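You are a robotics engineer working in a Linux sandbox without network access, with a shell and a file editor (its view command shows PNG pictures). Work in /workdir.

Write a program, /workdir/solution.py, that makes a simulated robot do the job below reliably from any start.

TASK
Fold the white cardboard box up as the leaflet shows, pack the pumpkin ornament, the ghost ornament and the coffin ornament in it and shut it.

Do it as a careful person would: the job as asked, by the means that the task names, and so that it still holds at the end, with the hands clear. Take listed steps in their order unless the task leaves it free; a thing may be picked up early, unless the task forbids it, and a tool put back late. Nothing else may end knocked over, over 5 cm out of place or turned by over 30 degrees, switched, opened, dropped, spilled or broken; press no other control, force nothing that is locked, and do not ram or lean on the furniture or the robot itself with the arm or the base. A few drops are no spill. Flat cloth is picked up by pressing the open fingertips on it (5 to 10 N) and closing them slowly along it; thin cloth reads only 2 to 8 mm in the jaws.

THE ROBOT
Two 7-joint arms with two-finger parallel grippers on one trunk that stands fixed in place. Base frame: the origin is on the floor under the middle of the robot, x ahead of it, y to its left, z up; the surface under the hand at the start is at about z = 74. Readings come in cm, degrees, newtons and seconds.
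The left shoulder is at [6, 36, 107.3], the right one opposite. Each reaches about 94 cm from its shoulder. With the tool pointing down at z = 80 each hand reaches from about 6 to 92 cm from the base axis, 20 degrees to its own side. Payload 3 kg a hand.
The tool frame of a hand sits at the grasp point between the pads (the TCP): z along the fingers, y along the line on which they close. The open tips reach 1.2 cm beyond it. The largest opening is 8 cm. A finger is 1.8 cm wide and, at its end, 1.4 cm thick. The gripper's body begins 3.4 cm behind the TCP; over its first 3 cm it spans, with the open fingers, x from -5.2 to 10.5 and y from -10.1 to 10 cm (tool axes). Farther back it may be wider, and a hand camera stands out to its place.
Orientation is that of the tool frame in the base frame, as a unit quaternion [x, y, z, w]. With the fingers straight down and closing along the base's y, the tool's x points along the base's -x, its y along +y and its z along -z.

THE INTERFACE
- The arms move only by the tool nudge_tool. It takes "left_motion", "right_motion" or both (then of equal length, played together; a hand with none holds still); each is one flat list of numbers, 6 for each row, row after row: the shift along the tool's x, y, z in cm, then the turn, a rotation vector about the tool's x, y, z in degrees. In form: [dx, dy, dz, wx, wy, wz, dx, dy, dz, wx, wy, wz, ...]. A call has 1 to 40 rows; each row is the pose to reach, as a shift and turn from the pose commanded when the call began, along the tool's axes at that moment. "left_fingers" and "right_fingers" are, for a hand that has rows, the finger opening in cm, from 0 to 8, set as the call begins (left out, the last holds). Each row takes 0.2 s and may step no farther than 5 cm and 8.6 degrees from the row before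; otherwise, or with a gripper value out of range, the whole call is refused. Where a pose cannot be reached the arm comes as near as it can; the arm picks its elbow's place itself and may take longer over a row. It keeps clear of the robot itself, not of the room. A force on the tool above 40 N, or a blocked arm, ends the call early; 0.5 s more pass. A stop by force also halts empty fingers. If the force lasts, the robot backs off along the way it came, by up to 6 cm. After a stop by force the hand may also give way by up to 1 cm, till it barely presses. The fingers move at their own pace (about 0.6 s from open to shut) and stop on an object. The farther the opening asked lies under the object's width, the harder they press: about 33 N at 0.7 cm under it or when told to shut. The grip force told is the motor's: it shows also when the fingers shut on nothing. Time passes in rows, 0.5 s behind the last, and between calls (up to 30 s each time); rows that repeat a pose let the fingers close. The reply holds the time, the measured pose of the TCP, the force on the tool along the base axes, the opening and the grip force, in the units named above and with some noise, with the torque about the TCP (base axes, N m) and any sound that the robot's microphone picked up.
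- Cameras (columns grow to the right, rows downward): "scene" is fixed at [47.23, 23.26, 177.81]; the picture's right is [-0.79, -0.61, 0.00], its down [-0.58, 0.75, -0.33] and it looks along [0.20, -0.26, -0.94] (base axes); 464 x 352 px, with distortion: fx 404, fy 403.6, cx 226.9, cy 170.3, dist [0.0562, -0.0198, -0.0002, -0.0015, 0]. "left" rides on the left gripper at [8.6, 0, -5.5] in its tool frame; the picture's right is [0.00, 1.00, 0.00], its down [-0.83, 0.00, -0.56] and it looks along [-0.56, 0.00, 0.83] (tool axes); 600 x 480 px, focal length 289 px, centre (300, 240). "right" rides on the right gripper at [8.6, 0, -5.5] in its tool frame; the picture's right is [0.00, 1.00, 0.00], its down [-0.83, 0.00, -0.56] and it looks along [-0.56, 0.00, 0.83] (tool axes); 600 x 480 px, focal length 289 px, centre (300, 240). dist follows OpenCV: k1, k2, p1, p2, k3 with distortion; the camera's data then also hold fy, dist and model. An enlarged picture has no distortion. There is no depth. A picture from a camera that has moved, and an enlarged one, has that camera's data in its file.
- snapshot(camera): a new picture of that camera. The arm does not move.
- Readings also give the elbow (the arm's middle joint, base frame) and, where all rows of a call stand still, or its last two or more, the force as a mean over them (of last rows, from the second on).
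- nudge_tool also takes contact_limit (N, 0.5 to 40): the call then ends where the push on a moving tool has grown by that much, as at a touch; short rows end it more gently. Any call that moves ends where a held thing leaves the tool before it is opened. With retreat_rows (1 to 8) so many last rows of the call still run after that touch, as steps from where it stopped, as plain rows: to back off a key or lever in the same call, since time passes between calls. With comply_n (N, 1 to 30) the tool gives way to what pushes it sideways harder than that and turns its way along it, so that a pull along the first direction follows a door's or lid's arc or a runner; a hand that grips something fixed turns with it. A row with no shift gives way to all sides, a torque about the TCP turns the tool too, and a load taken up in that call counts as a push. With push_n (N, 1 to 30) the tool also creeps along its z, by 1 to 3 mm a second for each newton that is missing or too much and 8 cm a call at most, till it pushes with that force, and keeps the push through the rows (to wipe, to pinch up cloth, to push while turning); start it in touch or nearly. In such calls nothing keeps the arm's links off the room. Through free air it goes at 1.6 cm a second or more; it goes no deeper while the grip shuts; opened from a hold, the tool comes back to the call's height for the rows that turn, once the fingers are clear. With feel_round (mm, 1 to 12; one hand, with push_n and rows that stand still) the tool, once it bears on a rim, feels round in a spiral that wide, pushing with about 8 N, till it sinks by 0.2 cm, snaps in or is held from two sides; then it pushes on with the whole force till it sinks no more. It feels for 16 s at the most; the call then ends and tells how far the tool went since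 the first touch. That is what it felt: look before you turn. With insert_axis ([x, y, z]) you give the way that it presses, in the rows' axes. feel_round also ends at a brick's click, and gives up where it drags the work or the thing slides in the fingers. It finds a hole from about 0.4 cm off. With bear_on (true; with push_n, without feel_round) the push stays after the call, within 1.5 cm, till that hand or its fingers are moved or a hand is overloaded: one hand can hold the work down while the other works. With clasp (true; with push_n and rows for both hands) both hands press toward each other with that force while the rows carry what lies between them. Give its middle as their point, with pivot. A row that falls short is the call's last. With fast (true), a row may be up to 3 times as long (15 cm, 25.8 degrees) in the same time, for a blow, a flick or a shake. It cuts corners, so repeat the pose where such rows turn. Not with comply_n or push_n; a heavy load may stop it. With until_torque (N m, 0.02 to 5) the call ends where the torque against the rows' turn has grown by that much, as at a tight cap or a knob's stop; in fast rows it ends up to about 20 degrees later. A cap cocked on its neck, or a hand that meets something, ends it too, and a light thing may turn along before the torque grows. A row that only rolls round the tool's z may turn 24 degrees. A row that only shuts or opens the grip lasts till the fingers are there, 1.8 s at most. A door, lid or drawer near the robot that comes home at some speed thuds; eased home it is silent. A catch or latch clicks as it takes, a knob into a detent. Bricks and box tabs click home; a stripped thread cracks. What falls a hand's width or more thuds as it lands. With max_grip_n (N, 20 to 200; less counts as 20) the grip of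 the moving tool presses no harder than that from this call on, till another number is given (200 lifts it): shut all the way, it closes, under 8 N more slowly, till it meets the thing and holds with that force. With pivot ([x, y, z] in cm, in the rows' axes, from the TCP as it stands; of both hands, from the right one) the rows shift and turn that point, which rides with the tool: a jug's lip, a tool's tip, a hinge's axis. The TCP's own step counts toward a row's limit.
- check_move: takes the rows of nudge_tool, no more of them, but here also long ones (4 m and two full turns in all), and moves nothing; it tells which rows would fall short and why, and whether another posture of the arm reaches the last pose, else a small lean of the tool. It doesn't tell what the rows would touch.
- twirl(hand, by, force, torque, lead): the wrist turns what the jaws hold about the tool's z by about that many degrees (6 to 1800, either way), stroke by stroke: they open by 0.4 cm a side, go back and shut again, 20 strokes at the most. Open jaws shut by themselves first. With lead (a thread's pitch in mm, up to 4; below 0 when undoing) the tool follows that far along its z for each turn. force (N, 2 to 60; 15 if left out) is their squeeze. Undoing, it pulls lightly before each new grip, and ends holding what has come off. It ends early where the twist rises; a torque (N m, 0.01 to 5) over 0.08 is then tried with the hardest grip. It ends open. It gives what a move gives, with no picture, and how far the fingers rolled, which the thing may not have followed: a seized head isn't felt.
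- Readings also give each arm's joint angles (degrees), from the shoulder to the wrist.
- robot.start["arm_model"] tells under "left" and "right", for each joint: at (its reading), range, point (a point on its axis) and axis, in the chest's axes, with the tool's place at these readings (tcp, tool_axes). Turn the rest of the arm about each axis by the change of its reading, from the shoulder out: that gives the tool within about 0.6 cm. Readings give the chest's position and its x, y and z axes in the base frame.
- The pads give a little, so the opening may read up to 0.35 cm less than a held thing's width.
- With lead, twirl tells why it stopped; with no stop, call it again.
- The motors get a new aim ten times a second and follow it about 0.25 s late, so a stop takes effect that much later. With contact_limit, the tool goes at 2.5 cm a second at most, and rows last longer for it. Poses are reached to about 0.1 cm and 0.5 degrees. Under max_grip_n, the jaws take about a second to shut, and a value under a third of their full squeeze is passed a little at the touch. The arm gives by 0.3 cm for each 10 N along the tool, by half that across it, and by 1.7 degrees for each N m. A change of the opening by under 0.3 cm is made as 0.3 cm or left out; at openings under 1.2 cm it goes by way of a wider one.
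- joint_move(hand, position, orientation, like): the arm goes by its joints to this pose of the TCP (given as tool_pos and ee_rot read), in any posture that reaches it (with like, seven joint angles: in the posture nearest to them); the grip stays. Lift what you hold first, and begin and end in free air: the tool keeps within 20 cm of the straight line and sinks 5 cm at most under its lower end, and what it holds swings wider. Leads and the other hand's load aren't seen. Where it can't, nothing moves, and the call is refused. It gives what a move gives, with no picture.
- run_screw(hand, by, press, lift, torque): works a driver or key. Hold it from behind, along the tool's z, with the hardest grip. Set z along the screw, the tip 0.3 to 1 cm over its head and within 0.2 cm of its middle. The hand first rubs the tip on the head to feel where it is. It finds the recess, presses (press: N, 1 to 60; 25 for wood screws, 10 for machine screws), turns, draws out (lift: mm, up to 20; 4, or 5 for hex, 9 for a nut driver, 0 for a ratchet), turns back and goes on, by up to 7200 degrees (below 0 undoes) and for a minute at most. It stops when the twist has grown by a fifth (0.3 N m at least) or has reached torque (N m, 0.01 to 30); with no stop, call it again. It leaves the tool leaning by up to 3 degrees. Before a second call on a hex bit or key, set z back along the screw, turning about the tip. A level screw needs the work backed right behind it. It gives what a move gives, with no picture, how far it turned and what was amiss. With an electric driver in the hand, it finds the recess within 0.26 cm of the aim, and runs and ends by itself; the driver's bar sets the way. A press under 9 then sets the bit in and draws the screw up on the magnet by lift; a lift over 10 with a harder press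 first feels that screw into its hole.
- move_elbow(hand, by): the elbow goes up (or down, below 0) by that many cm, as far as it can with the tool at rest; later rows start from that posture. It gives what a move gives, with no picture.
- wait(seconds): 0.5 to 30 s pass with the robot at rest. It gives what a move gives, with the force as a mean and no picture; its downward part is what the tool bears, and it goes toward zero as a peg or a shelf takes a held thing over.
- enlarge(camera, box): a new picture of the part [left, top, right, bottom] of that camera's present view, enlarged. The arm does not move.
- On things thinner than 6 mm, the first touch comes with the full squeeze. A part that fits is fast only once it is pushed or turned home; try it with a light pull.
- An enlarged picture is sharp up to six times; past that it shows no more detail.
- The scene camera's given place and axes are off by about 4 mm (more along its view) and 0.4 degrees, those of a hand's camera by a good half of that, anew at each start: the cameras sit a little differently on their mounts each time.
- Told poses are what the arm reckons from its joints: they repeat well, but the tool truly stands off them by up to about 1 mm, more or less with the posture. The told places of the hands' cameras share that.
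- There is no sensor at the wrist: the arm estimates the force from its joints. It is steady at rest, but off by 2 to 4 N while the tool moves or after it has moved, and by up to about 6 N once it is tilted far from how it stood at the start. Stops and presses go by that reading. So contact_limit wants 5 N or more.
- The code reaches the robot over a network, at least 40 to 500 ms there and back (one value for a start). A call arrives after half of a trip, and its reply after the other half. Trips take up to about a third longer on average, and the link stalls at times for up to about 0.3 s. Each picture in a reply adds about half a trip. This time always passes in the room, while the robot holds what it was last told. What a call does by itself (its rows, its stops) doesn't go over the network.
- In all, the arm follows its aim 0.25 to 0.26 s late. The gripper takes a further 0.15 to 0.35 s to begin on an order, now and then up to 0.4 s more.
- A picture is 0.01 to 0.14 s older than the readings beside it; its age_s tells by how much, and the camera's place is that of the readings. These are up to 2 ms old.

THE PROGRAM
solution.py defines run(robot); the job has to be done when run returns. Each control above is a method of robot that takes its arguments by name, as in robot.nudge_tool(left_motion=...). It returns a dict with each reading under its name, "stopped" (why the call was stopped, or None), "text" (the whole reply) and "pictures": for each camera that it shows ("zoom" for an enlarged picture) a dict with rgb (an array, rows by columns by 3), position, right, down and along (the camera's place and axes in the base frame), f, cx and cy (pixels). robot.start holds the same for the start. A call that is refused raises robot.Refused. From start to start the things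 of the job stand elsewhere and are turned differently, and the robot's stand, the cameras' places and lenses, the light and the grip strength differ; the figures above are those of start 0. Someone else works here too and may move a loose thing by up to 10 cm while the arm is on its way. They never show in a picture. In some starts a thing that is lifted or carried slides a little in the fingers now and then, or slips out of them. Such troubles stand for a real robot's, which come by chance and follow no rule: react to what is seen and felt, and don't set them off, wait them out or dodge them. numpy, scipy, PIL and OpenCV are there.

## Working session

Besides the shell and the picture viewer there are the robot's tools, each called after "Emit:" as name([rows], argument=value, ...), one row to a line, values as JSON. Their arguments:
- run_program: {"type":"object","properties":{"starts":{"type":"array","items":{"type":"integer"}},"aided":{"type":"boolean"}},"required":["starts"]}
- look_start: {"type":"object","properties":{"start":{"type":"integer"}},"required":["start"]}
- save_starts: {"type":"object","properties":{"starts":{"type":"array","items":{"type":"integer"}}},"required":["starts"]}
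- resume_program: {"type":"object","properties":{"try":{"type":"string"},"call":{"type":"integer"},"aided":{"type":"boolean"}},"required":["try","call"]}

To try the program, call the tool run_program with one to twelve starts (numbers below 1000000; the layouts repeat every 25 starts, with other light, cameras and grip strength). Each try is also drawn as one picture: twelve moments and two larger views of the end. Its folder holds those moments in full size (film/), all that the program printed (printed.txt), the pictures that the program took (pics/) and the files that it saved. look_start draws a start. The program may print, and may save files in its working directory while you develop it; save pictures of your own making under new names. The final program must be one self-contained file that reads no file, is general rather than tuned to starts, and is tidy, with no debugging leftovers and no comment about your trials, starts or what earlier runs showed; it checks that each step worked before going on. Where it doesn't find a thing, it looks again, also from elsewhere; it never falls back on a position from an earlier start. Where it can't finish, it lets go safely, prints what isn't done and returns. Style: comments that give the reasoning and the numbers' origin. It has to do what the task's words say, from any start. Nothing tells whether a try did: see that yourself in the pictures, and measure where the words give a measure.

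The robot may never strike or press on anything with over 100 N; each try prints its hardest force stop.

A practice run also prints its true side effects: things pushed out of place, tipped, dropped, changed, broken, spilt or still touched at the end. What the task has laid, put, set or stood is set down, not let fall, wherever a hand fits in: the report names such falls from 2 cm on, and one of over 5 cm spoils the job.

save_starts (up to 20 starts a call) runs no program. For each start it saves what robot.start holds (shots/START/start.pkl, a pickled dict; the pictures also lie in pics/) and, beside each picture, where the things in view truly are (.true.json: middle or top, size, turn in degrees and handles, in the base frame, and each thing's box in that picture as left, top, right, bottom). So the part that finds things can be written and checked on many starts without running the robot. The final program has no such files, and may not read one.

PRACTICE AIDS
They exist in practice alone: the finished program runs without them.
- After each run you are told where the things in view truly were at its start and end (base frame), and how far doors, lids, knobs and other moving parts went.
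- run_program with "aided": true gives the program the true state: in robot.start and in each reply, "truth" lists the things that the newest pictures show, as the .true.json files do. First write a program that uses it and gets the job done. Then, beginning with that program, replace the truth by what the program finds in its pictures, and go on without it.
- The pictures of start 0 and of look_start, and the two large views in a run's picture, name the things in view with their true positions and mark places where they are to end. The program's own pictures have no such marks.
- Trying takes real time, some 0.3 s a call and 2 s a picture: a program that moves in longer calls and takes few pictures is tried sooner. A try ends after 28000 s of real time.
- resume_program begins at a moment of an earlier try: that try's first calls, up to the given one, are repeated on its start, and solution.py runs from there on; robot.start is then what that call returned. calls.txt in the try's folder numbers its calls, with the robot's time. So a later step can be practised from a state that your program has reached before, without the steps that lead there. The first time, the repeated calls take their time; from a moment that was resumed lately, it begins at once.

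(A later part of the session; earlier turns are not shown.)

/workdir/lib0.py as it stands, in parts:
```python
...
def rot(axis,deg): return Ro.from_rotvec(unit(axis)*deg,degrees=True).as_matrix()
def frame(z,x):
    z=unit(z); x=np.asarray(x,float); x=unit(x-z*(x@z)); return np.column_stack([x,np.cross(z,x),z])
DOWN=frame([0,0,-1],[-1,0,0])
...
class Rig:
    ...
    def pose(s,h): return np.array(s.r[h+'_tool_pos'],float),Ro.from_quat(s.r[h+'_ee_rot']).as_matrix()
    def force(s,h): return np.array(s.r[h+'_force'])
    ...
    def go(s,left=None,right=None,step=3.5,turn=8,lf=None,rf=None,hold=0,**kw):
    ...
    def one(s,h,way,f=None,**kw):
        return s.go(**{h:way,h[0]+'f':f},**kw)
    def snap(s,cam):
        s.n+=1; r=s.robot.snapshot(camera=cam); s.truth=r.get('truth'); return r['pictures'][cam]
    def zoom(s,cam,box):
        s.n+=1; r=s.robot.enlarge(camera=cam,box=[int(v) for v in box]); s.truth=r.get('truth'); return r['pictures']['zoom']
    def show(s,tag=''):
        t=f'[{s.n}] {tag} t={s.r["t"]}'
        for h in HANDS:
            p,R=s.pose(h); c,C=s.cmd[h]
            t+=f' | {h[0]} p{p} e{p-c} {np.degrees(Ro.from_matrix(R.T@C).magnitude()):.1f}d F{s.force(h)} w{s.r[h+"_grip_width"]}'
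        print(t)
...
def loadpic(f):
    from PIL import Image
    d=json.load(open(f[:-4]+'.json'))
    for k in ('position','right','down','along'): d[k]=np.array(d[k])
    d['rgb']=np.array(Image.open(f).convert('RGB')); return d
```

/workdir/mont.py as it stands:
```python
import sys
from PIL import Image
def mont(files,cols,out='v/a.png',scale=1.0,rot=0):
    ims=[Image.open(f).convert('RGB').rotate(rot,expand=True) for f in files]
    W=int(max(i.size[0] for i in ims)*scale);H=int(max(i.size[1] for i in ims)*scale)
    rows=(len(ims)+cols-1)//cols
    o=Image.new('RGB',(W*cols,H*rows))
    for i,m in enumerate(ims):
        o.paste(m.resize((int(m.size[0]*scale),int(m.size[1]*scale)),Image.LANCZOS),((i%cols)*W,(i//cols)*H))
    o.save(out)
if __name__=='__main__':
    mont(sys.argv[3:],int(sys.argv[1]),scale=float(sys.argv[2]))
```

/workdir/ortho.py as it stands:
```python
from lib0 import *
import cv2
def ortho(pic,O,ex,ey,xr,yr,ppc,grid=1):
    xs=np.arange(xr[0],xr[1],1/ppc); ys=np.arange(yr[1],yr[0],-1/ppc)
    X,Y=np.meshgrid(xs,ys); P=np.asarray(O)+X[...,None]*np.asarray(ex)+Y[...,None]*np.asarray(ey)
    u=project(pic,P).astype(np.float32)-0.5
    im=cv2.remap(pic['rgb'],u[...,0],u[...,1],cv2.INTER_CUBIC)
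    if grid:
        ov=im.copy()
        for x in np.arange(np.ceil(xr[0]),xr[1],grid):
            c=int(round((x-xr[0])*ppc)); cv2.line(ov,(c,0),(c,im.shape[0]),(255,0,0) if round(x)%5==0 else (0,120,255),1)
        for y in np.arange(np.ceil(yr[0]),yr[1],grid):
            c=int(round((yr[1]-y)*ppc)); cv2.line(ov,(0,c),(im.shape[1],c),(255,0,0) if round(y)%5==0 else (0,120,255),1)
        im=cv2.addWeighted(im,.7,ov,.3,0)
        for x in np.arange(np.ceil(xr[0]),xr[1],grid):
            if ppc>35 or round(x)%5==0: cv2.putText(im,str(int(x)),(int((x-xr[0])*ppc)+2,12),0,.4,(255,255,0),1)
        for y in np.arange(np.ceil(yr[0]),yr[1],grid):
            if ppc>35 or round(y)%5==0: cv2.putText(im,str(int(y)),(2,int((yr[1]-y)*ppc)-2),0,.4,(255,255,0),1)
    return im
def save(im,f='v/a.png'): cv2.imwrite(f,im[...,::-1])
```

View /workdir/v/a.png

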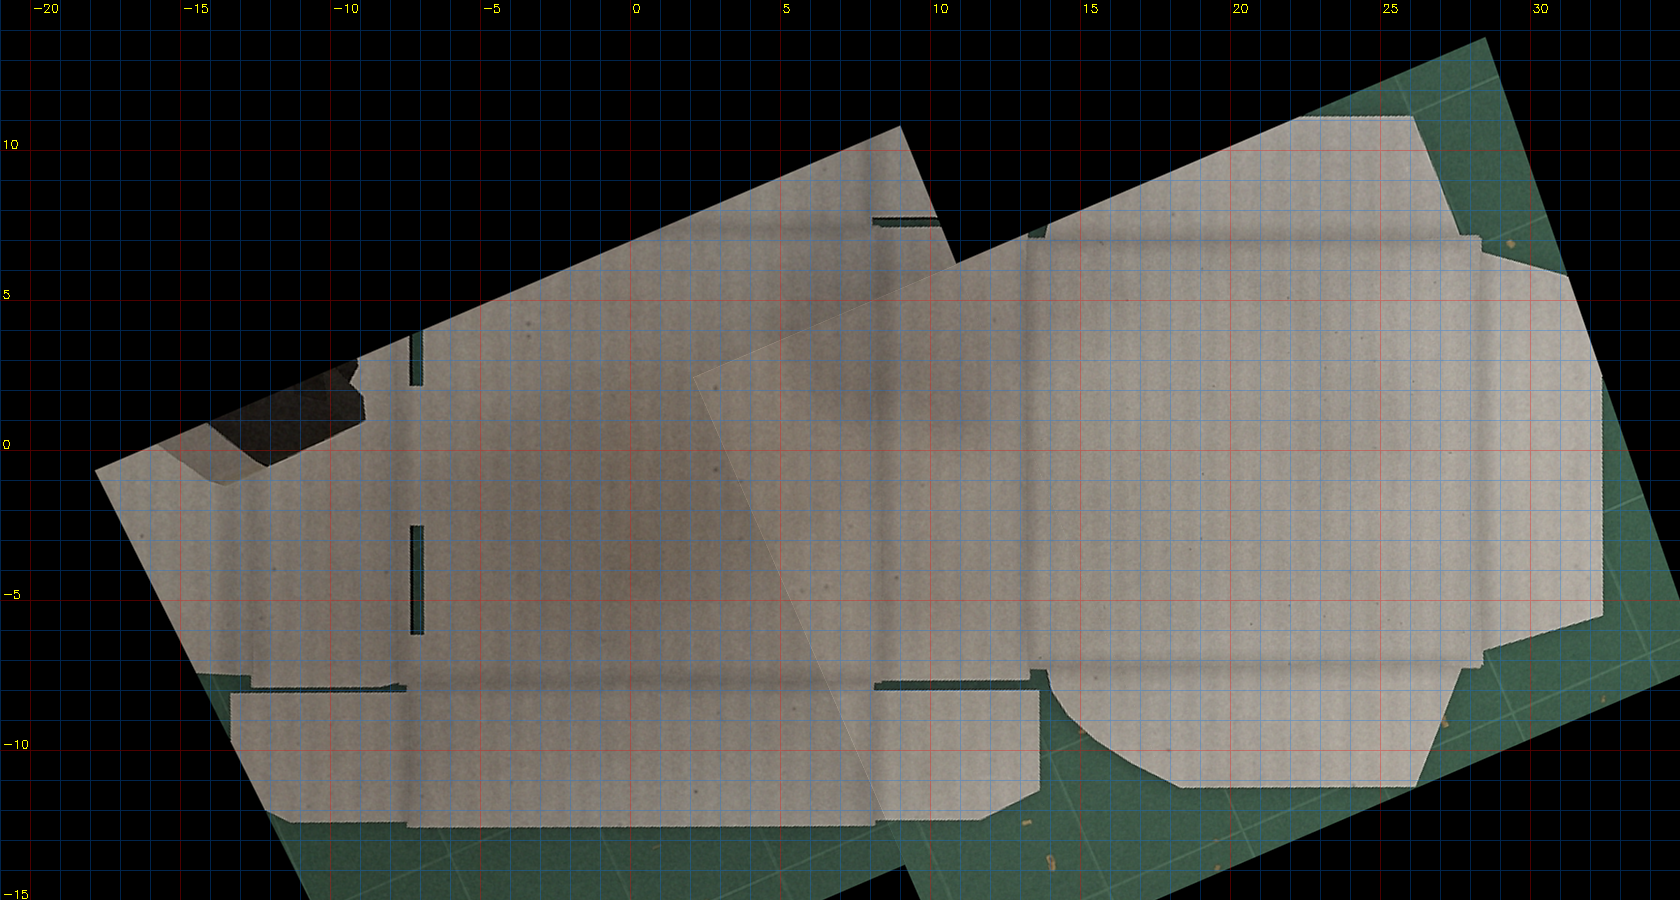

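View /workdir/v/b.png

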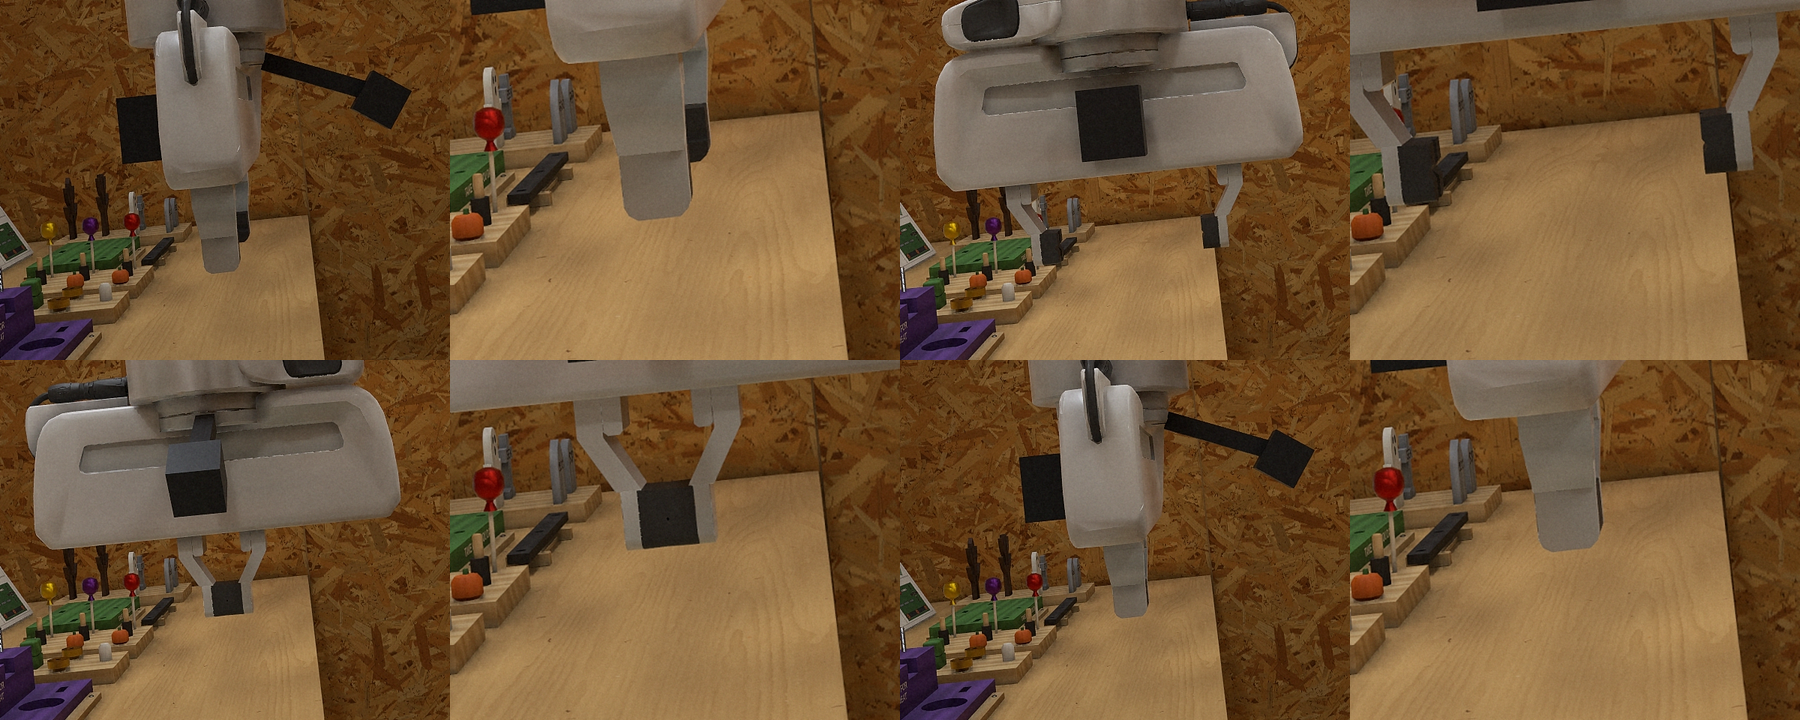

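```bash
cd /workdir; python3 -c "
from ortho import *
import glob
f=sorted(glob.glob('runs/005_start0/pics/*zoom.png'))[2:]
poses=pickle.load(open('runs/005_start0/poses.pkl','rb'))
p,R=poses[3]
a=ortho(loadpic(f[6]),p,R[:,0],-R[:,2],(-7,12),(-2,14),40)
p,R=poses[1]
b=ortho(loadpic(f[2]),p,R[:,1],-R[:,2],(-12,12),(-2,14),40)
p,R=poses[2]
c=ortho(loadpic(f[5]),p,R[:,1],-R[:,2],(-4.5,4.5),(-2,4.5),80)
p,R=poses[3]
d=ortho(loadpic(f[7]),p+R[:,1]*1.4,R[:,0],-R[:,2],(-6,6.5),(-2,4.5),80)
save(np.vstack([np.hstack([a,b]),np.hstack([c,d])]))
"
```

```text
(no output)
```

View /workdir/v/a.png

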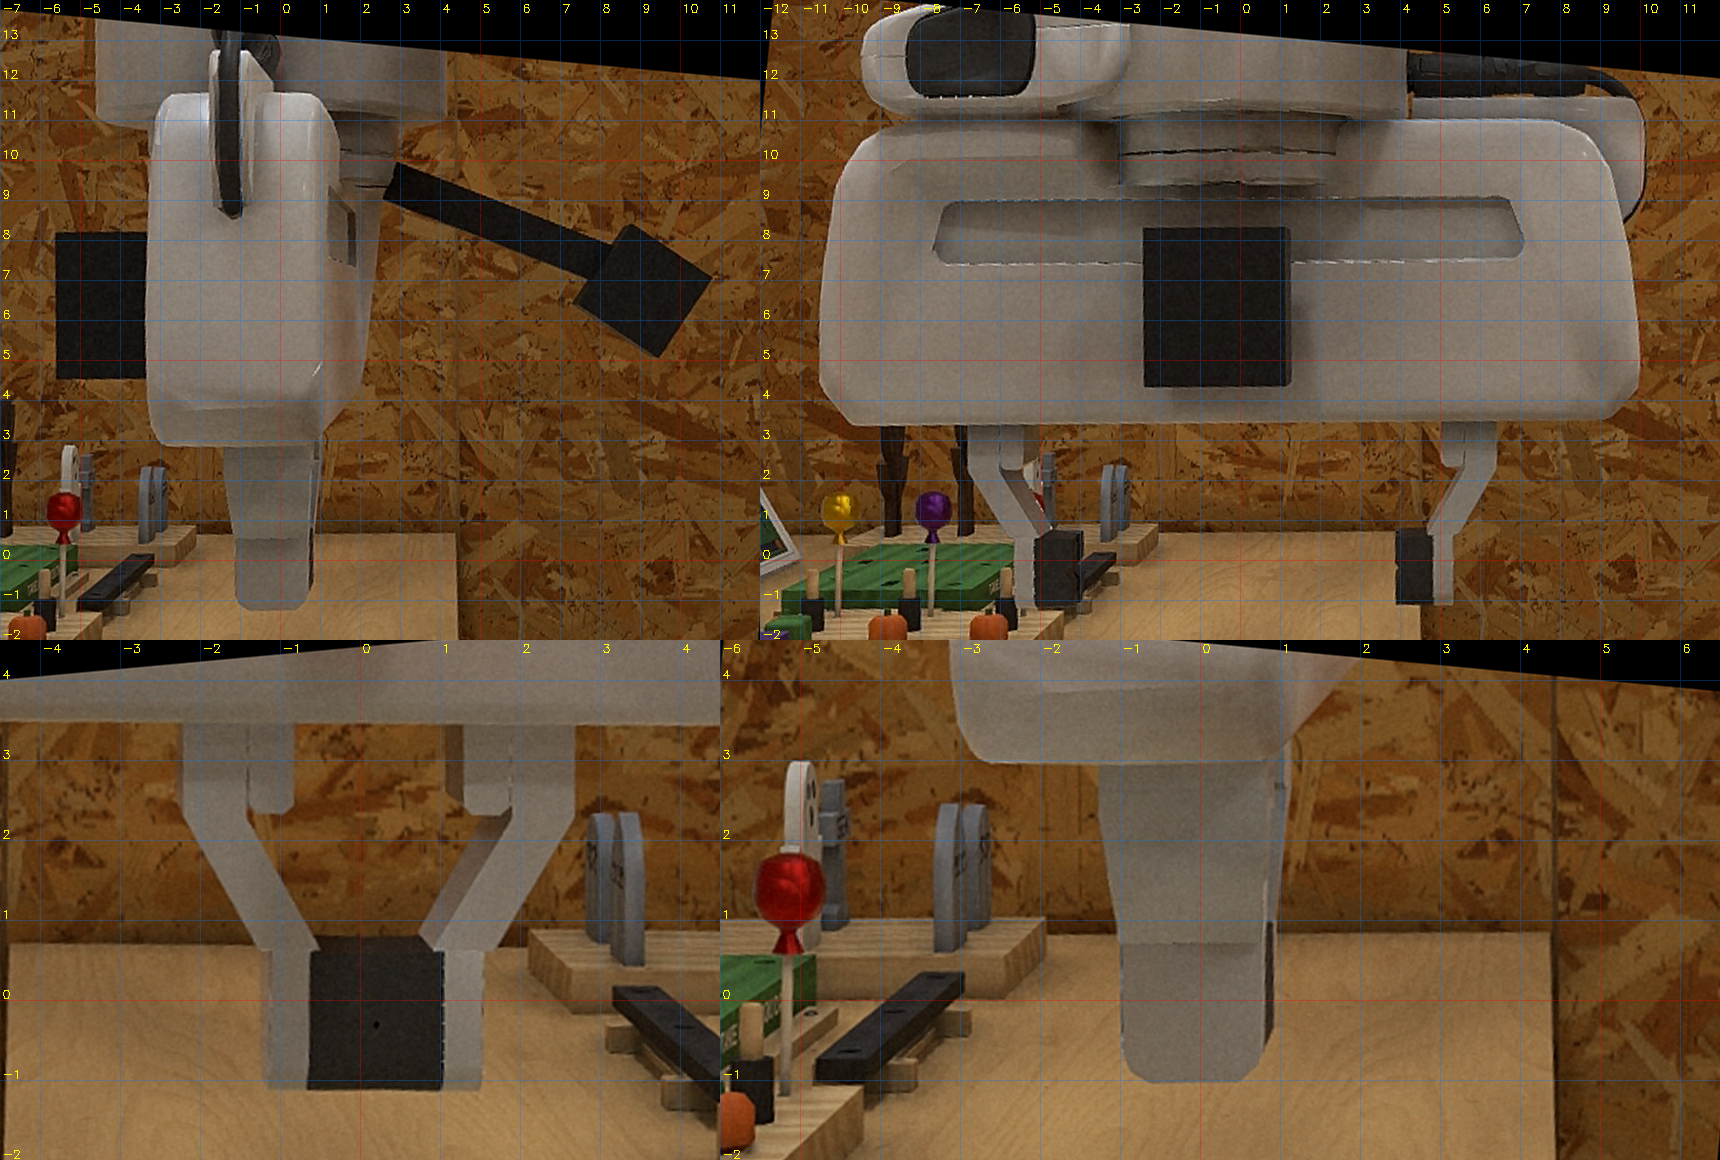

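```bash
cd /workdir
python3 -c "
from ortho import *
ims=[]
for s in (0,5,7,13,17,20):
    st=pickle.load(open(f'shots/{s}/start.pkl','rb'))
    ims.append(ortho(st['pictures']['scene'],[0,0,74],[0,-1,0],[1,0,0],(-65,45),(45,110),7,grid=5))
save(np.vstack([np.hstack(ims[i:i+2]) for i in (0,2,4)]))
"
```

```text
(no output)
```

View /workdir/v/a.png

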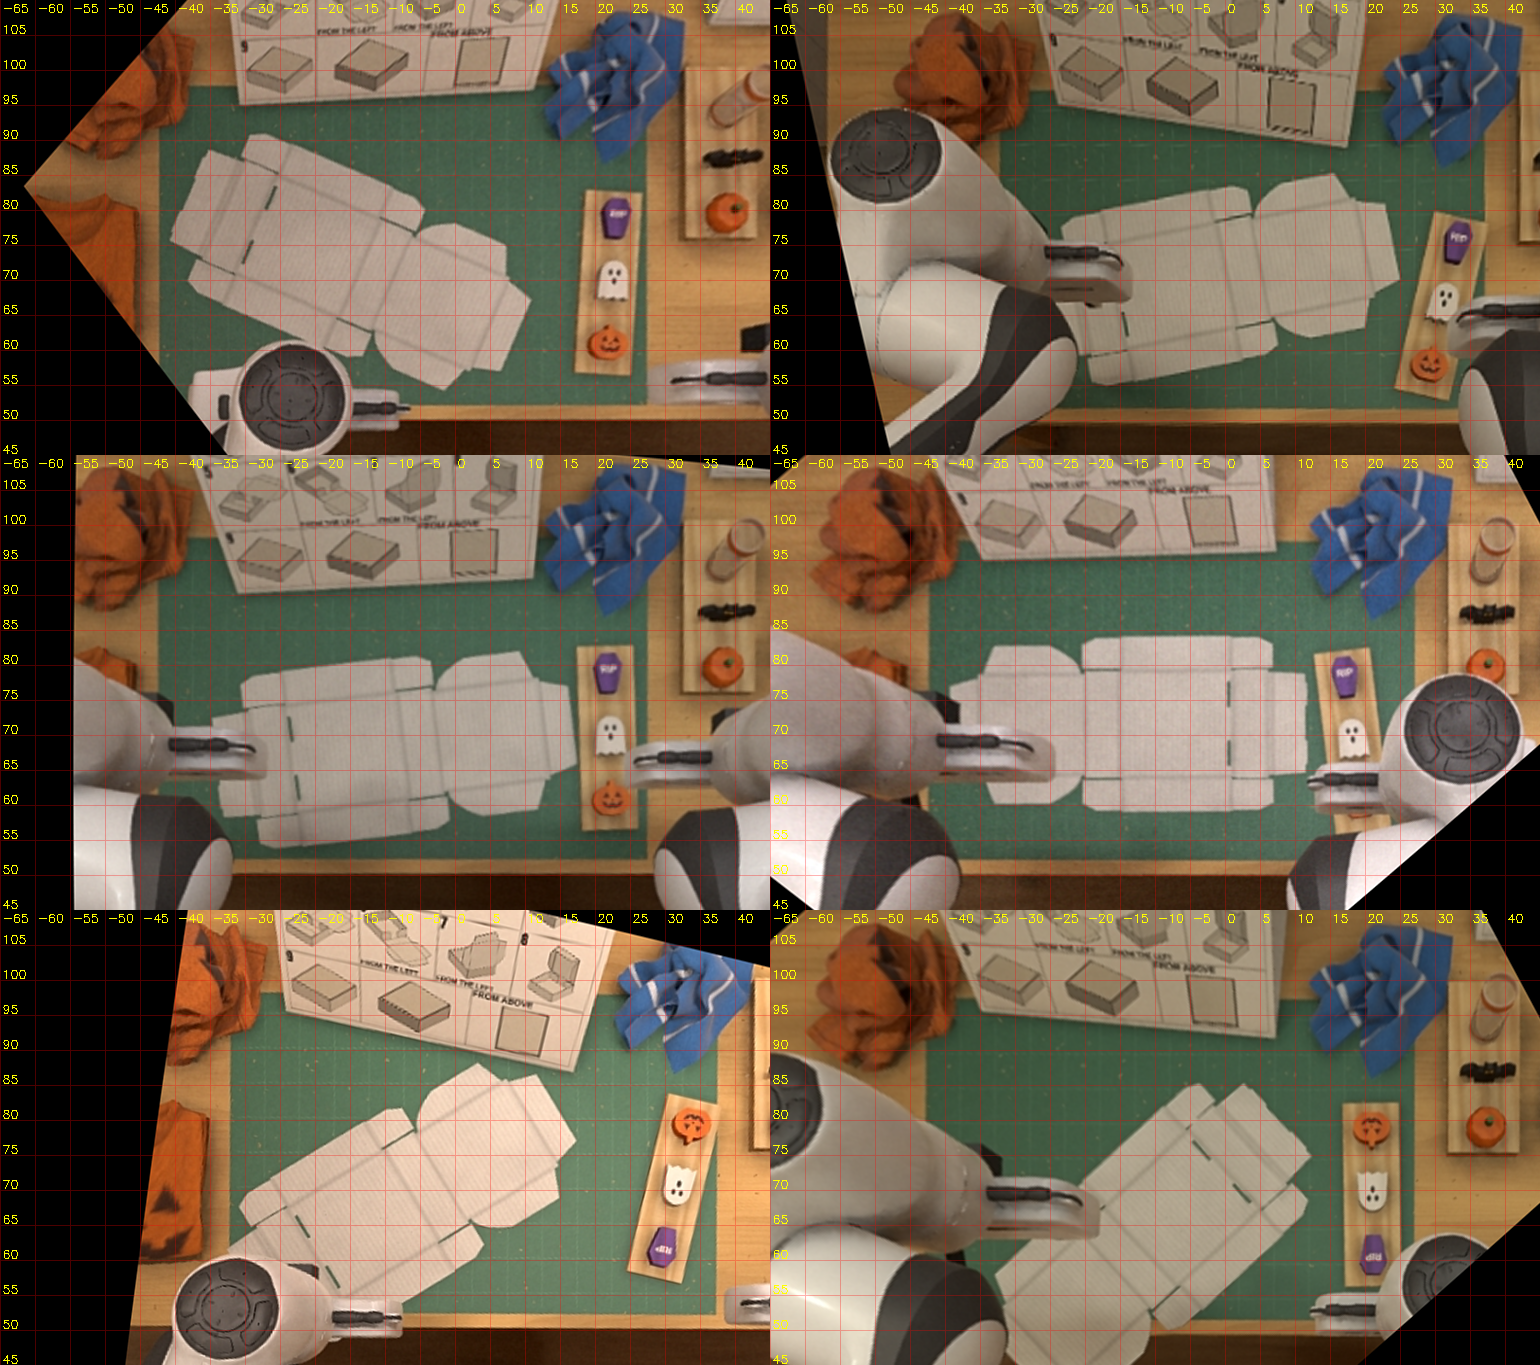

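```bash
cd /workdir
cat >> lib0.py <<'E'
SH={'right back ear':'rbe','left back ear':'lbe','right front ear':'rfe','left front ear':'lfe','right side':'RS','left side':'LS','right lid wing':'rw','left lid wing':'lw','lid flap':'flap','back wall':'BW','front wall':'FW','lid':'lid','wall top':'top','inner wall':'IW'}
def things(r):
    t=r.get('truth') or []
    if isinstance(t,dict): t=t.get('things',[])
    return {x['name'].replace('white cardboard box ','').replace('white cardboard box','box'):x for x in t}
def tr(r):
    T=things(r); b=T.get('box')
    return (f"box{b['centre']} y{b['yaw']} t{b['tilt']} " if b else '')+' '.join(f"{v}={T[k]['now']:.0f}" for k,v in SH.items() if k in T)
def boxframe(r):
    T=things(r); b=T['box']; a=np.radians(b['yaw'])
    return np.array([b['centre'][0],b['centre'][1],74.0]),rot([0,0,1],b['yaw'])
E
cat > e2.py <<'E'
def run(robot):
    g=Rig(robot)
    def S(t): g.show(t); print('    ',tr(g.r))
    O,B=boxframe(robot.start); S('start')
    g.go(right=[([55,-30,100],DOWN)],left=[(O+[0,0,4],DOWN)]); S('above')
    g.one('left',[(O+[0,0,1.7],DOWN)],hold=2); S('near')
    for z in (1.5,1.4,1.3,1.2,1.1):
        g.one('left',[(O+[0,0,z],DOWN)],hold=3); S(f'z{z}')
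    g.one('left',[(O+[-6,2,1.1],DOWN)],step=1,hold=2); S('dragged')
    g.one('left',[(O+[-6,2,20],DOWN)]); g.snap('left'); S('up')
    O,B=boxframe(g.r)
    W=lambda p:O+B@np.array(p,float)
    RR=B@frame([0,np.sin(np.radians(20)),-np.cos(np.radians(20))],[0,-1,0])
    RL=B@frame([0,0,-1],[0,1,0])
    g.go(left=[(W([-10,8,12]),RL)]); g.go(right=[(W([5,-6,8]),RR)],rf=0); S('pre')
    g.go(right=[(W([5,-6,1.25]),RR)],step=1.5,hold=2); S('hold')
    def L(x,z): return (W([x+4,4,z+1.15]),RL)   # pad's lower corner
    g.go(left=[L(-13.2,1),L(-13.2,.05)],hold=2); S('down')
    g.go(left=[L(-12.45,.05)],step=.25,hold=2); S('touch')
    for x,z in ((-12.3,.5),(-12.1,1.0),(-11.7,1.5),(-10.5,2),(-9,2.5),(-7.8,3)):
        g.go(left=[L(x,z)],step=.3,hold=1); S(f'lift {x} {z}')
    g.snap('scene')
    g.go(left=[L(-11.5,3)],step=1,hold=1); S('back')
    robot.wait(seconds=5); g.go(left=[L(-11.5,3)]); S('waited')
    for x in (-7,-6.2,-5.5):
        g.go(left=[L(x,3.3)],step=.7,hold=1); S(f'over {x}')
        g.go(left=[L(-11.5,3)],step=1,hold=1); S('back')
E
cat lib0.py e2.py > solution.py
```

```text
(no output)
```

Emit:
run_program(starts=[13], aided=true)

```text
start 13: the program ran to its end; ended at 62 s after 31 calls; force stops 1, the hardest at 40 N; side effects: order box is still touched; picture: runs/006_start13/film.png
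truly, at the start (base frame, cm): white cardboard box middle [71.7, 7.2, 74.1], turned 1.0 degrees; pumpkin ornament middle [60.6, -19.1, 75.8], turned -83.0 degrees; white cardboard box inside top [71.7, 7.4, 74.3], turned 1.0 degrees; ghost ornament middle [69.2, -18.1, 75.8], turned -83.0 degrees; coffin ornament middle [77.9, -17.0, 75.8], turned -83.0 degrees; white cardboard box left back ear middle [61.5, 17.7, 74.1], turned to 0.0 degrees (shut 90.0, open 0.0); ornament board middle [69.2, -18.1, 74.4], turned -83.0 degrees; white cardboard box left lid wing middle [62.4, 28.2, 74.1], turned to 0.0 degrees (shut 90.0, open 0.0); white cardboard box left side middle [61.6, 7.1, 74.1], turned to -0.0 degrees (shut 90.0, open 0.0); white cardboard box back wall middle [71.6, 17.9, 74.1], turned to -0.0 degrees (shut 90.0, open 0.0); white cardboard box lid middle [71.5, 28.0, 74.1], turned to 0.0 degrees (shut 90.0, open 0.0); white cardboard box left front ear middle [61.7, -3.6, 74.1], turned to -0.0 degrees (shut 90.0, open 0.0); pumpkin lid middle [78.6, -36.5, 77.7], turned -90.0 degrees; white cardboard box inner wall middle [71.8, -8.9, 74.1], turned to 0.0 degrees (shut 90.0, open 0.0); white cardboard box wall top middle [71.8, -6.2, 74.1], turned to -0.0 degrees (shut 90.0, open 0.0); white cardboard box front wall middle [71.8, -3.4, 74.1], turned to -0.0 degrees (shut 90.0, open 0.0)
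truly, at the end (base frame, cm): white cardboard box middle [67.9, 8.4, 74.2], turned -1.0 degrees; white cardboard box inside top [67.9, 8.6, 74.3], turned -1.0 degrees; ghost ornament middle [69.2, -18.1, 75.8], turned -83.0 degrees; coffin ornament middle [77.9, -17.0, 75.8], turned -83.0 degrees; white cardboard box left side middle [57.8, 8.5, 74.2], turned to 0.0 degrees (shut 90.0, open 0.0); white cardboard box front wall middle [67.8, -2.2, 74.2], turned to 0.0 degrees (shut 90.0, open 0.0); white cardboard box right front ear middle [77.9, -2.5, 74.2], turned to 0.0 degrees (shut 90.0, open 0.0); white cardboard box left back ear middle [57.9, 19.1, 74.2], turned to 0.0 degrees (shut 90.0, open 0.0); white cardboard box right side middle [78.0, 8.3, 74.2], turned to 0.0 degrees (shut 90.0, open 0.0); white cardboard box wall top middle [67.7, -5.0, 74.2], turned to -0.0 degrees (shut 90.0, open 0.0); white cardboard box back wall middle [68.0, 19.0, 74.1], turned to -0.0 degrees (shut 90.0, open 0.0); white cardboard box inner wall middle [67.7, -7.8, 74.2], turned to -0.0 degrees (shut 90.0, open 0.0); white cardboard box left front ear middle [57.7, -2.2, 74.2], turned to 0.0 degrees (shut 90.0, open 0.0); white cardboard box right back ear middle [78.1, 18.8, 74.2], turned to 0.0 degrees (shut 90.0, open 0.0); white cardboard box left lid wing middle [59.1, 29.5, 74.2], turned to 0.0 degrees (shut 90.0, open 0.0); white cardboard box lid middle [68.2, 29.1, 74.1], turned to 0.0 degrees (shut 90.0, open 0.0)
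truly, parts that move: white cardboard box left back ear turns from 90 (shut) to 0 (open) degrees: 0 at the start, 0 to 0 on the way, 0 at the end; white cardboard box left lid wing turns from 90 (shut) to 0 (open) degrees: 0 at the start, 0 to 0 on the way, 0 at the end; white cardboard box left side turns from 90 (shut) to 0 (open) degrees: -0 at the start, -0 to -0 on the way, 0 at the end; white cardboard box back wall turns from 90 (shut) to 0 (open) degrees: -0 at the start, -0 to -0 on the way, -0 at the end; white cardboard box lid turns from 90 (shut) to 0 (open) degrees: 0 at the start, 0 to 0 on the way, 0 at the end; white cardboard box left front ear turns from 90 (shut) to 0 (open) degrees: -0 at the start, -0 to -0 on the way, 0 at the end; white cardboard box inner wall turns from 90 (shut) to 0 (open) degrees: 0 at the start, 0 to 0 on the way, -0 at the end; white cardboard box wall top turns from 90 (shut) to 0 (open) degrees: -0 at the start, -0 to -0 on the way, -0 at the end
     box[67.8, 8.3, 74.2] y-1.0 t0 rbe=0 lbe=0 rfe=0 lfe=0 RS=0 LS=0 lw=0 BW=-0 FW=0 top=-0 IW=-0
[21] lift -7.8 3 t=39.2 | l p[63.88 12.34 78.14] e[ 0.01 -0.03 -0.01] 0.3d F[ 0.3 -1.2 -1.3] w8.01 | r p[72.55  2.16 75.74] e[ 0.06 -0.05  0.49] 0.3d F[-0.8 -0.4  1.1] w0.0
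     box[67.8, 8.3, 74.2] y-1.0 t0 rbe=0 lbe=0 rfe=0 lfe=0 RS=0 LS=0 BW=-0 FW=0 lid=0 top=-0 IW=-0
[23] back t=41.3 | l p[60.15 12.39 78.12] e[-0.02 -0.04 -0.03] 0.3d F[ 2.5  0.7 -0.5] w8.01 | r p[72.55  2.16 75.74] e[ 0.06 -0.05  0.49] 0.3d F[-1.  -0.9  1.4] w0.0
     box[67.8, 8.4, 74.2] y-1.0 t0 rbe=0 lbe=0 rfe=0 lfe=0 RS=0 LS=0 lw=0 BW=-0 FW=0 top=-0 IW=-0
[24] waited t=48.0 | l p[60.17 12.4  78.14] e[-0.   -0.03 -0.01] 0.3d F[ 2.5  0.7 -0.5] w8.01 | r p[72.55  2.16 75.74] e[ 0.06 -0.05  0.49] 0.3d F[-0.7 -0.8  1.1] w0.0
     box[67.8, 8.4, 74.2] y-1.0 t0 rbe=0 lbe=0 rfe=0 lfe=0 RS=0 LS=0 lw=0 BW=-0 FW=0 top=-0 IW=-0
[25] over -7 t=50.4 | l p[64.65 12.32 78.42] e[-0.02 -0.03 -0.03] 0.3d F[-0.3  1.2 -1.3] w8.01 | r p[72.55  2.16 75.74] e[ 0.06 -0.05  0.49] 0.3d F[-0.9 -0.5  1.3] w0.0
     box[67.8, 8.4, 74.2] y-1.0 t0 rbe=0 lbe=0 rfe=0 lfe=0 RS=0 LS=0 BW=-0 FW=0 lid=0 top=-0 IW=-0
[26] back t=52.3 | l p[60.2  12.38 78.19] e[ 0.03 -0.05  0.04] 0.3d F[ 0.4 -0.8 -0.1] w8.01 | r p[72.55  2.16 75.74] e[ 0.06 -0.05  0.49] 0.3d F[-0.8 -0.5  1.5] w0.0
     box[67.8, 8.4, 74.1] y-1.0 t0 rbe=0 lbe=0 rfe=0 lfe=0 RS=0 LS=0 lw=0 BW=-0 FW=0 top=-0 IW=-0
[27] over -6.2 t=54.9 | l p[65.48 12.3  78.42] e[ 0.01 -0.04 -0.03] 0.3d F[-1.4  0.9 -0.3] w8.01 | r p[72.55  2.16 75.74] e[ 0.06 -0.05  0.49] 0.3d F[-0.4 -0.1  1.2] w0.0
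     box[67.9, 8.4, 74.2] y-1.0 t0 rbe=0 lbe=0 rfe=0 lfe=0 RS=0 LS=0 BW=-0 FW=0 lid=0 top=-0 IW=-0
[28] back t=57.0 | l p[60.16 12.41 78.14] e[-0.01 -0.02 -0.01] 0.3d F[ 1.9  0.2 -0.9] w8.01 | r p[72.55  2.16 75.74] e[ 0.06 -0.05  0.49] 0.3d F[-0.4  0.   1.3] w0.0
     box[67.9, 8.4, 74.2] y-1.0 t0 rbe=0 lbe=0 rfe=0 lfe=0 RS=0 LS=0 lw=0 BW=-0 FW=0 top=-0 IW=-0
[29] over -5.5 t=59.8 | l p[66.19 12.31 78.44] e[ 0.02 -0.02 -0.01] 0.3d F[ 0.2  0.3 -0.5] w8.01 | r p[72.55  2.16 75.74] e[ 0.06 -0.05  0.49] 0.3d F[-0.4 -0.1  1.1] w0.0
     box[67.9, 8.4, 74.2] y-1.0 t0 rbe=0 lbe=0 rfe=0 lfe=0 RS=0 LS=0 BW=-0 FW=0 lid=0 top=-0 IW=-0
[30] back t=62.2 | l p[60.15 12.34 78.14] e[-0.02 -0.09 -0.01] 0.3d F[ 2.5 -0.5  0. ] w8.01 | r p[72.55  2.16 75.74] e[ 0.06 -0.05  0.49] 0.3d F[-0.5 -0.1  1.5] w0.0
     box[67.9, 8.4, 74.2] y-1.0 t0 rbe=0 lbe=0 rfe=0 lfe=0 RS=0 LS=0 lw=0 BW=-0 FW=0 top=-0 IW=-0
```

```bash
cd /workdir; head -36 runs/006_start13/printed.txt | sed 's/ rbe.*//;s/ lbe.*//' | cut -c1-190
```

```text
[0] start t=0.0 | l p[ 58.33  18.59 106.77] e[0. 0. 0.] 0.0d F[0. 0. 0.] w8.01 | r p[ 55.96 -24.63 103.95] e[0. 0. 0.] 0.0d F[0. 0. 0.] w8.01
     box[71.7, 7.2, 74.1] y1.0 t0
[1] above t=2.6 | l p[71.63  7.17 78.02] e[-0.07 -0.03  0.02] 0.2d F[ 0.5 -0.2 -0.6] w8.01 | r p[ 54.96 -29.99 100.05] e[-0.04  0.01  0.05] 0.1d F[ 0.2 -0.2  1.3] w8.01
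     box[71.7, 7.2, 74.1] y1.0 t0
[2] near t=4.0 | l p[71.65  7.24 75.69] e[-0.05  0.04 -0.01] 0.0d F[-0.6  0.  -0.5] w8.01 | r p[ 54.98 -29.98 100.04] e[-0.02  0.02  0.04] 0.1d F[ 1.1 -0.2  0.3] w8.01
     box[71.7, 7.2, 74.1] y1.0 t0
[3] z1.5 t=5.6 | l p[71.68  7.25 75.52] e[-0.02  0.05  0.02] 0.0d F[-0.3 -0.8  0.6] w8.01 | r p[ 54.98 -29.99 100.04] e[-0.02  0.01  0.04] 0.1d F[ 1.  -0.1  0.3] w8.01
     box[71.7, 7.2, 74.1] y1.0 t0
[4] z1.4 t=7.2 | l p[71.69  7.25 75.47] e[-0.01  0.05  0.07] 0.0d F[-0.1 -1.3  1.7] w8.01 | r p[ 54.97 -29.99 100.04] e[-0.03  0.01  0.04] 0.1d F[ 1.1 -0.2  0.3] w8.01
     box[71.7, 7.2, 74.1] y1.0 t0
[5] z1.3 t=8.7 | l p[71.68  7.24 75.45] e[-0.02  0.04  0.15] 0.0d F[-1.9 -0.6  4.9] w8.01 | r p[ 54.96 -29.99 100.05] e[-0.04  0.01  0.05] 0.1d F[ 1.1 -0.2  0.3] w8.01
     box[71.7, 7.2, 74.1] y1.0 t0
[6] z1.2 t=10.2 | l p[71.69  7.24 75.45] e[-0.01  0.04  0.25] 0.0d F[-2.5 -0.1  6.5] w8.01 | r p[ 54.96 -29.99 100.05] e[-0.04  0.01  0.05] 0.1d F[ 1.1 -0.2  0.4] w8.01
     box[71.7, 7.2, 74.1] y1.0 t0
[7] z1.1 t=11.8 | l p[71.72  7.22 75.45] e[0.02 0.02 0.35] 0.0d F[-3.1  0.   8.1] w8.01 | r p[ 54.95 -29.99 100.05] e[-0.05  0.01  0.05] 0.1d F[ 1.1 -0.1  0.4] w8.01
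     box[71.7, 7.2, 74.1] y1.0 t0
[8] dragged t=14.4 | l p[65.81  9.13 75.47] e[ 0.11 -0.07  0.37] 0.2d F[ 3.4 -1.4  6.4] w8.01 | r p[ 54.97 -29.99 100.05] e[-0.03  0.01  0.05] 0.1d F[ 0.7 -0.2  0.8] w8.01
     box[67.7, 8.3, 74.1] y-1.0 t0
[10] up t=16.4 | l p[65.68  9.18 93.94] e[-0.02 -0.02 -0.06] 0.0d F[ 0.2 -1.4 -1.6] w8.01 | r p[ 55.   -29.99 100.03] e[0.   0.01 0.03] 0.1d F[ 0.1  1.  -0.4] w8.01
     box[67.6, 8.3, 74.2] y-1.0 t0
[12] pre t=23.0 | l p[57.72 16.43 86.04] e[-0.02 -0.04  0.04] 0.2d F[ 1.   0.1 -1.5] w8.01 | r p[72.45  2.14 82.05] e[-0.04 -0.07  0.05] 0.2d F[ 0.1 -1.   1.3] w0.0
     box[67.6, 8.3, 74.2] y-1.0 t0
[13] hold t=25.2 | l p[57.72 16.45 86.04] e[-0.02 -0.02  0.04] 0.2d F[ 1.2  0.1 -1.8] w8.01 | r p[72.53  2.17 75.72] e[ 0.04 -0.04  0.47] 0.3d F[-3.7 -0.3  9.6] w0.0
     box[67.7, 8.3, 74.1] y-1.0 t0
[14] down t=27.4 | l p[58.48 12.45 75.42] e[ 0.01 -0.01  0.22] 0.6d F[-1.5  2.5  5.9] w7.99 | r p[72.53  2.17 75.72] e[ 0.04 -0.04  0.47] 0.3d F[-3.1  0.2  9.3] w0.0
     box[67.7, 8.3, 74.1] y-1.0 t0
STOP stopped in row 4 (left hand): the force on the tool passed its limit at 40 N (the readings are from after the stop); the commanded pose is now the measured one
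[15] touch t=28.8 | l p[59.05 12.47 75.4 ] e[0. 0. 0.] 0.0d F[-0.9 -0.6  0.2] w7.99 | r p[72.55  2.15 75.74] e[ 0.06 -0.06  0.49] 0.2d F[-0.4 -0.5  1. ] w0.0
     box[67.8, 8.3, 74.1] y-1.0 t0
[16] lift -12.3 0.5 t=30.2 | l p[59.35 12.39 75.64] e[-0.02 -0.05 -0.01] 0.3d F[-0.9 -0.4 -1. ] w8.01 | r p[72.55  2.17 75.74] e[ 0.06 -0.04  0.49] 0.3d F[-0.7 -0.7  1.2] w0.0
     box[67.8, 8.3, 74.2] y-1.0 t0
[17] lift -12.1 1.0 t=31.6 | l p[59.54 12.44 76.17] e[-0.03 -0.    0.02] 0.3d F[-0.4 -0.5 -1.7] w8.01 | r p[72.55  2.16 75.74] e[ 0.06 -0.05  0.49] 0.3d F[-0.7 -0.6  1.1] w0.0
     box[67.8, 8.3, 74.2] y-1.0 t0
[18] lift -11.7 1.5 t=33.1 | l p[59.95 12.39 76.7 ] e[-0.02 -0.04  0.05] 0.3d F[-0.6 -0.7 -2. ] w8.01 | r p[72.55  2.16 75.74] e[ 0.06 -0.05  0.49] 0.3d F[-0.7 -0.7  1.1] w0.0
     box[67.8, 8.3, 74.2] y-1.0 t0
[19] lift -10.5 2 t=35.1 | l p[61.16 12.39 77.16] e[-0.01 -0.02  0.01] 0.3d F[-0.9 -0.6 -0.5] w8.01 | r p[72.55  2.16 75.74] e[ 0.06 -0.05  0.49] 0.3d F[-0.8 -0.6  0.9] w0.0
```

```bash
cd /workdir; cat >> lib0.py <<'E'
import builtins
def print(*a):
    with open('log.txt','a') as f: builtins.print(*a,file=f)
def tippts(w):
    return np.array([[x,s*(w/2+y),1.18] for x in (-.9,.9) for s in (-1,1) for y in (0,1.38)])
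E
cat > e3.py <<'E'
def run(robot):
    g=Rig(robot)
    g.one('left',[(g.pose('left')[0]+[0,0,1],g.pose('left')[1])])
    O,B=boxframe(g.r); print(O)
    W=lambda p:O+B@np.array(p,float)
    RR=B@frame([0,np.sin(np.radians(20)),-np.cos(np.radians(20))],[0,-1,0])
    def S(t):
        p,R=g.pose('left'); T=things(g.r)
        print(t,'tcp',B.T@(p-O),'e',p-g.cmd['left'][0],'F',g.force('left'),'Fr',g.force('right'),'box',T['box']['centre'],'LS',T['left side']['now'] if 'left side' in T else None)
    for name,R,w in (('pad4',rot([0,1,0],-4)@frame([0,0,-1],[0,1,0]),8),('side0',DOWN,0),('side45',rot([0,1,0],-45)@DOWN@rot([0,0,1],180),0),('back0',frame([0,0,-1],[0,1,0]),0)):
        print(name)
        R=B@R
        g.go(right=[(W([5,-6,4]),RR)],left=[(W([-14,10,10]),R)],rf=0,lf=w)
        O,B2=boxframe(g.r)
        g.go(right=[(W([5,-6,1.25]),RR)],step=1.5,hold=2)
        P=tippts(w)@(B.T@R).T
        if w: P=P[P[:,0]<0]
        low=P[:,2].min(); front=P[P[:,2]<low+.6][:,0].max()
        L=lambda x,z:(W([x-front,6,z-low]),R)
        g.go(left=[L(-13.5,1)])
        g.go(left=[L(-13.5,-.6)],step=.15,contact_limit=5); S('touch')
        g.go(left=[g.cmd['left']],hold=2); S('rest')
        z0=g.pose('left')[0][2]-74+low
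        for x in (-13.0,-12.8,-12.7,-12.6,-12.5,-12.4,-12.3,-12.2):
            ok=g.go(left=[L(x,z0+.04)],step=.3,hold=2); S(f' x{x}')
            if not ok or abs(g.force('left')[0])>6: break
        for dx,dz in ((.03,.2),(.1,.5),(.3,1)):
            g.go(left=[L(x+dx,z0+dz)],step=.2,hold=1); S(f' z{dz}')
        g.go(left=[L(-14,1.5),L(-14,6)],step=1,hold=1); S('off')
E
cat lib0.py e3.py > solution.py; sed -n 9,13p runs/006_start13/calls.txt | cut -c1-150
```

```text
9 16.4 s nudge_tool
10 16.6 s snapshot
11 19.9 s nudge_tool
12 23.0 s nudge_tool
13 25.2 s nudge_tool
```

Emit:
resume_program(try="006_start13", call=12, aided=true)

```text
start 13: the program ran to its end; ended at 136 s after 69 calls; force stops 2, the hardest at 40 N; side effects: order box is still touched; picture: runs/007_start13/film.png
truly, at the start (base frame, cm): white cardboard box middle [71.7, 7.2, 74.1], turned 1.0 degrees; pumpkin ornament middle [60.6, -19.1, 75.8], turned -83.0 degrees; white cardboard box inside top [71.7, 7.4, 74.3], turned 1.0 degrees; ghost ornament middle [69.2, -18.1, 75.8], turned -83.0 degrees; coffin ornament middle [77.9, -17.0, 75.8], turned -83.0 degrees; white cardboard box left back ear middle [61.5, 17.7, 74.1], turned to 0.0 degrees (shut 90.0, open 0.0); ornament board middle [69.2, -18.1, 74.4], turned -83.0 degrees; white cardboard box left lid wing middle [62.4, 28.2, 74.1], turned to 0.0 degrees (shut 90.0, open 0.0); white cardboard box left side middle [61.6, 7.1, 74.1], turned to -0.0 degrees (shut 90.0, open 0.0); white cardboard box back wall middle [71.6, 17.9, 74.1], turned to -0.0 degrees (shut 90.0, open 0.0); white cardboard box lid middle [71.5, 28.0, 74.1], turned to 0.0 degrees (shut 90.0, open 0.0); white cardboard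 box left front ear middle [61.7, -3.6, 74.1], turned to -0.0 degrees (shut 90.0, open 0.0); pumpkin lid middle [78.6, -36.5, 77.7], turned -90.0 degrees; white cardboard box inner wall middle [71.8, -8.9, 74.1], turned to 0.0 degrees (shut 90.0, open 0.0); white cardboard box wall top middle [71.8, -6.2, 74.1], turned to -0.0 degrees (shut 90.0, open 0.0); white cardboard box front wall middle [71.8, -3.4, 74.1], turned to -0.0 degrees (shut 90.0, open 0.0)
truly, at the end (base frame, cm): white cardboard box middle [69.5, 8.4, 74.2], turned -1.0 degrees; pumpkin ornament middle [60.6, -19.1, 75.8], turned -83.0 degrees; white cardboard box inside top [69.5, 8.5, 74.3], turned -1.0 degrees; ghost ornament middle [69.2, -18.1, 75.8], turned -83.0 degrees; coffin ornament middle [77.9, -17.0, 75.8], turned -83.0 degrees; white cardboard box front wall middle [69.4, -2.3, 74.2], turned to 0.0 degrees (shut 90.0, open 0.0); white cardboard box right front ear middle [79.4, -2.6, 74.2], turned to 0.0 degrees (shut 90.0, open 0.0); white cardboard box right side middle [79.7, 8.2, 74.2], turned to 0.1 degrees (shut 90.0, open 0.0); white cardboard box wall top middle [69.3, -5.1, 74.2], turned to -0.0 degrees (shut 90.0, open 0.0); white cardboard box left back ear middle [59.6, 19.1, 74.2], turned to 0.0 degrees (shut 90.0, open 0.0); white cardboard box left side middle [59.4, 8.5, 74.2], turned to 0.0 degrees (shut 90.0, open 0.0); white cardboard box inner wall middle [69.2, -7.8, 74.2], turned to -0.0 degrees (shut 90.0, open 0.0); white cardboard box left front ear middle [59.2, -2.2, 74.2], turned to 0.0 degrees (shut 90.0, open 0.0); white cardboard box back wall middle [69.7, 19.0, 74.2], turned to 0.0 degrees (shut 90.0, open 0.0); white cardboard box right back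 ear middle [79.8, 18.7, 74.2], turned to 0.0 degrees (shut 90.0, open 0.0); white cardboard box left lid wing middle [60.8, 29.6, 74.2], turned to 0.0 degrees (shut 90.0, open 0.0)
truly, parts that move: white cardboard box left back ear turns from 90 (shut) to 0 (open) degrees: 0 at the start, 0 to 0 on the way, 0 at the end; white cardboard box left lid wing turns from 90 (shut) to 0 (open) degrees: 0 at the start, 0 to 0 on the way, 0 at the end; white cardboard box left side turns from 90 (shut) to 0 (open) degrees: -0 at the start, -0 to -0 on the way, 0 at the end; white cardboard box back wall turns from 90 (shut) to 0 (open) degrees: -0 at the start, -0 to -0 on the way, 0 at the end; white cardboard box lid turns from 90 (shut) to 0 (open) degrees: 0 at the start, 0 to 0 on the way, 0 at the end; white cardboard box left front ear turns from 90 (shut) to 0 (open) degrees: -0 at the start, -0 to -0 on the way, 0 at the end; white cardboard box inner wall turns from 90 (shut) to 0 (open) degrees: 0 at the start, 0 to 0 on the way, -0 at the end; white cardboard box wall top turns from 90 (shut) to 0 (open) degrees: -0 at the start, -0 to -0 on the way, -0 at the end
```

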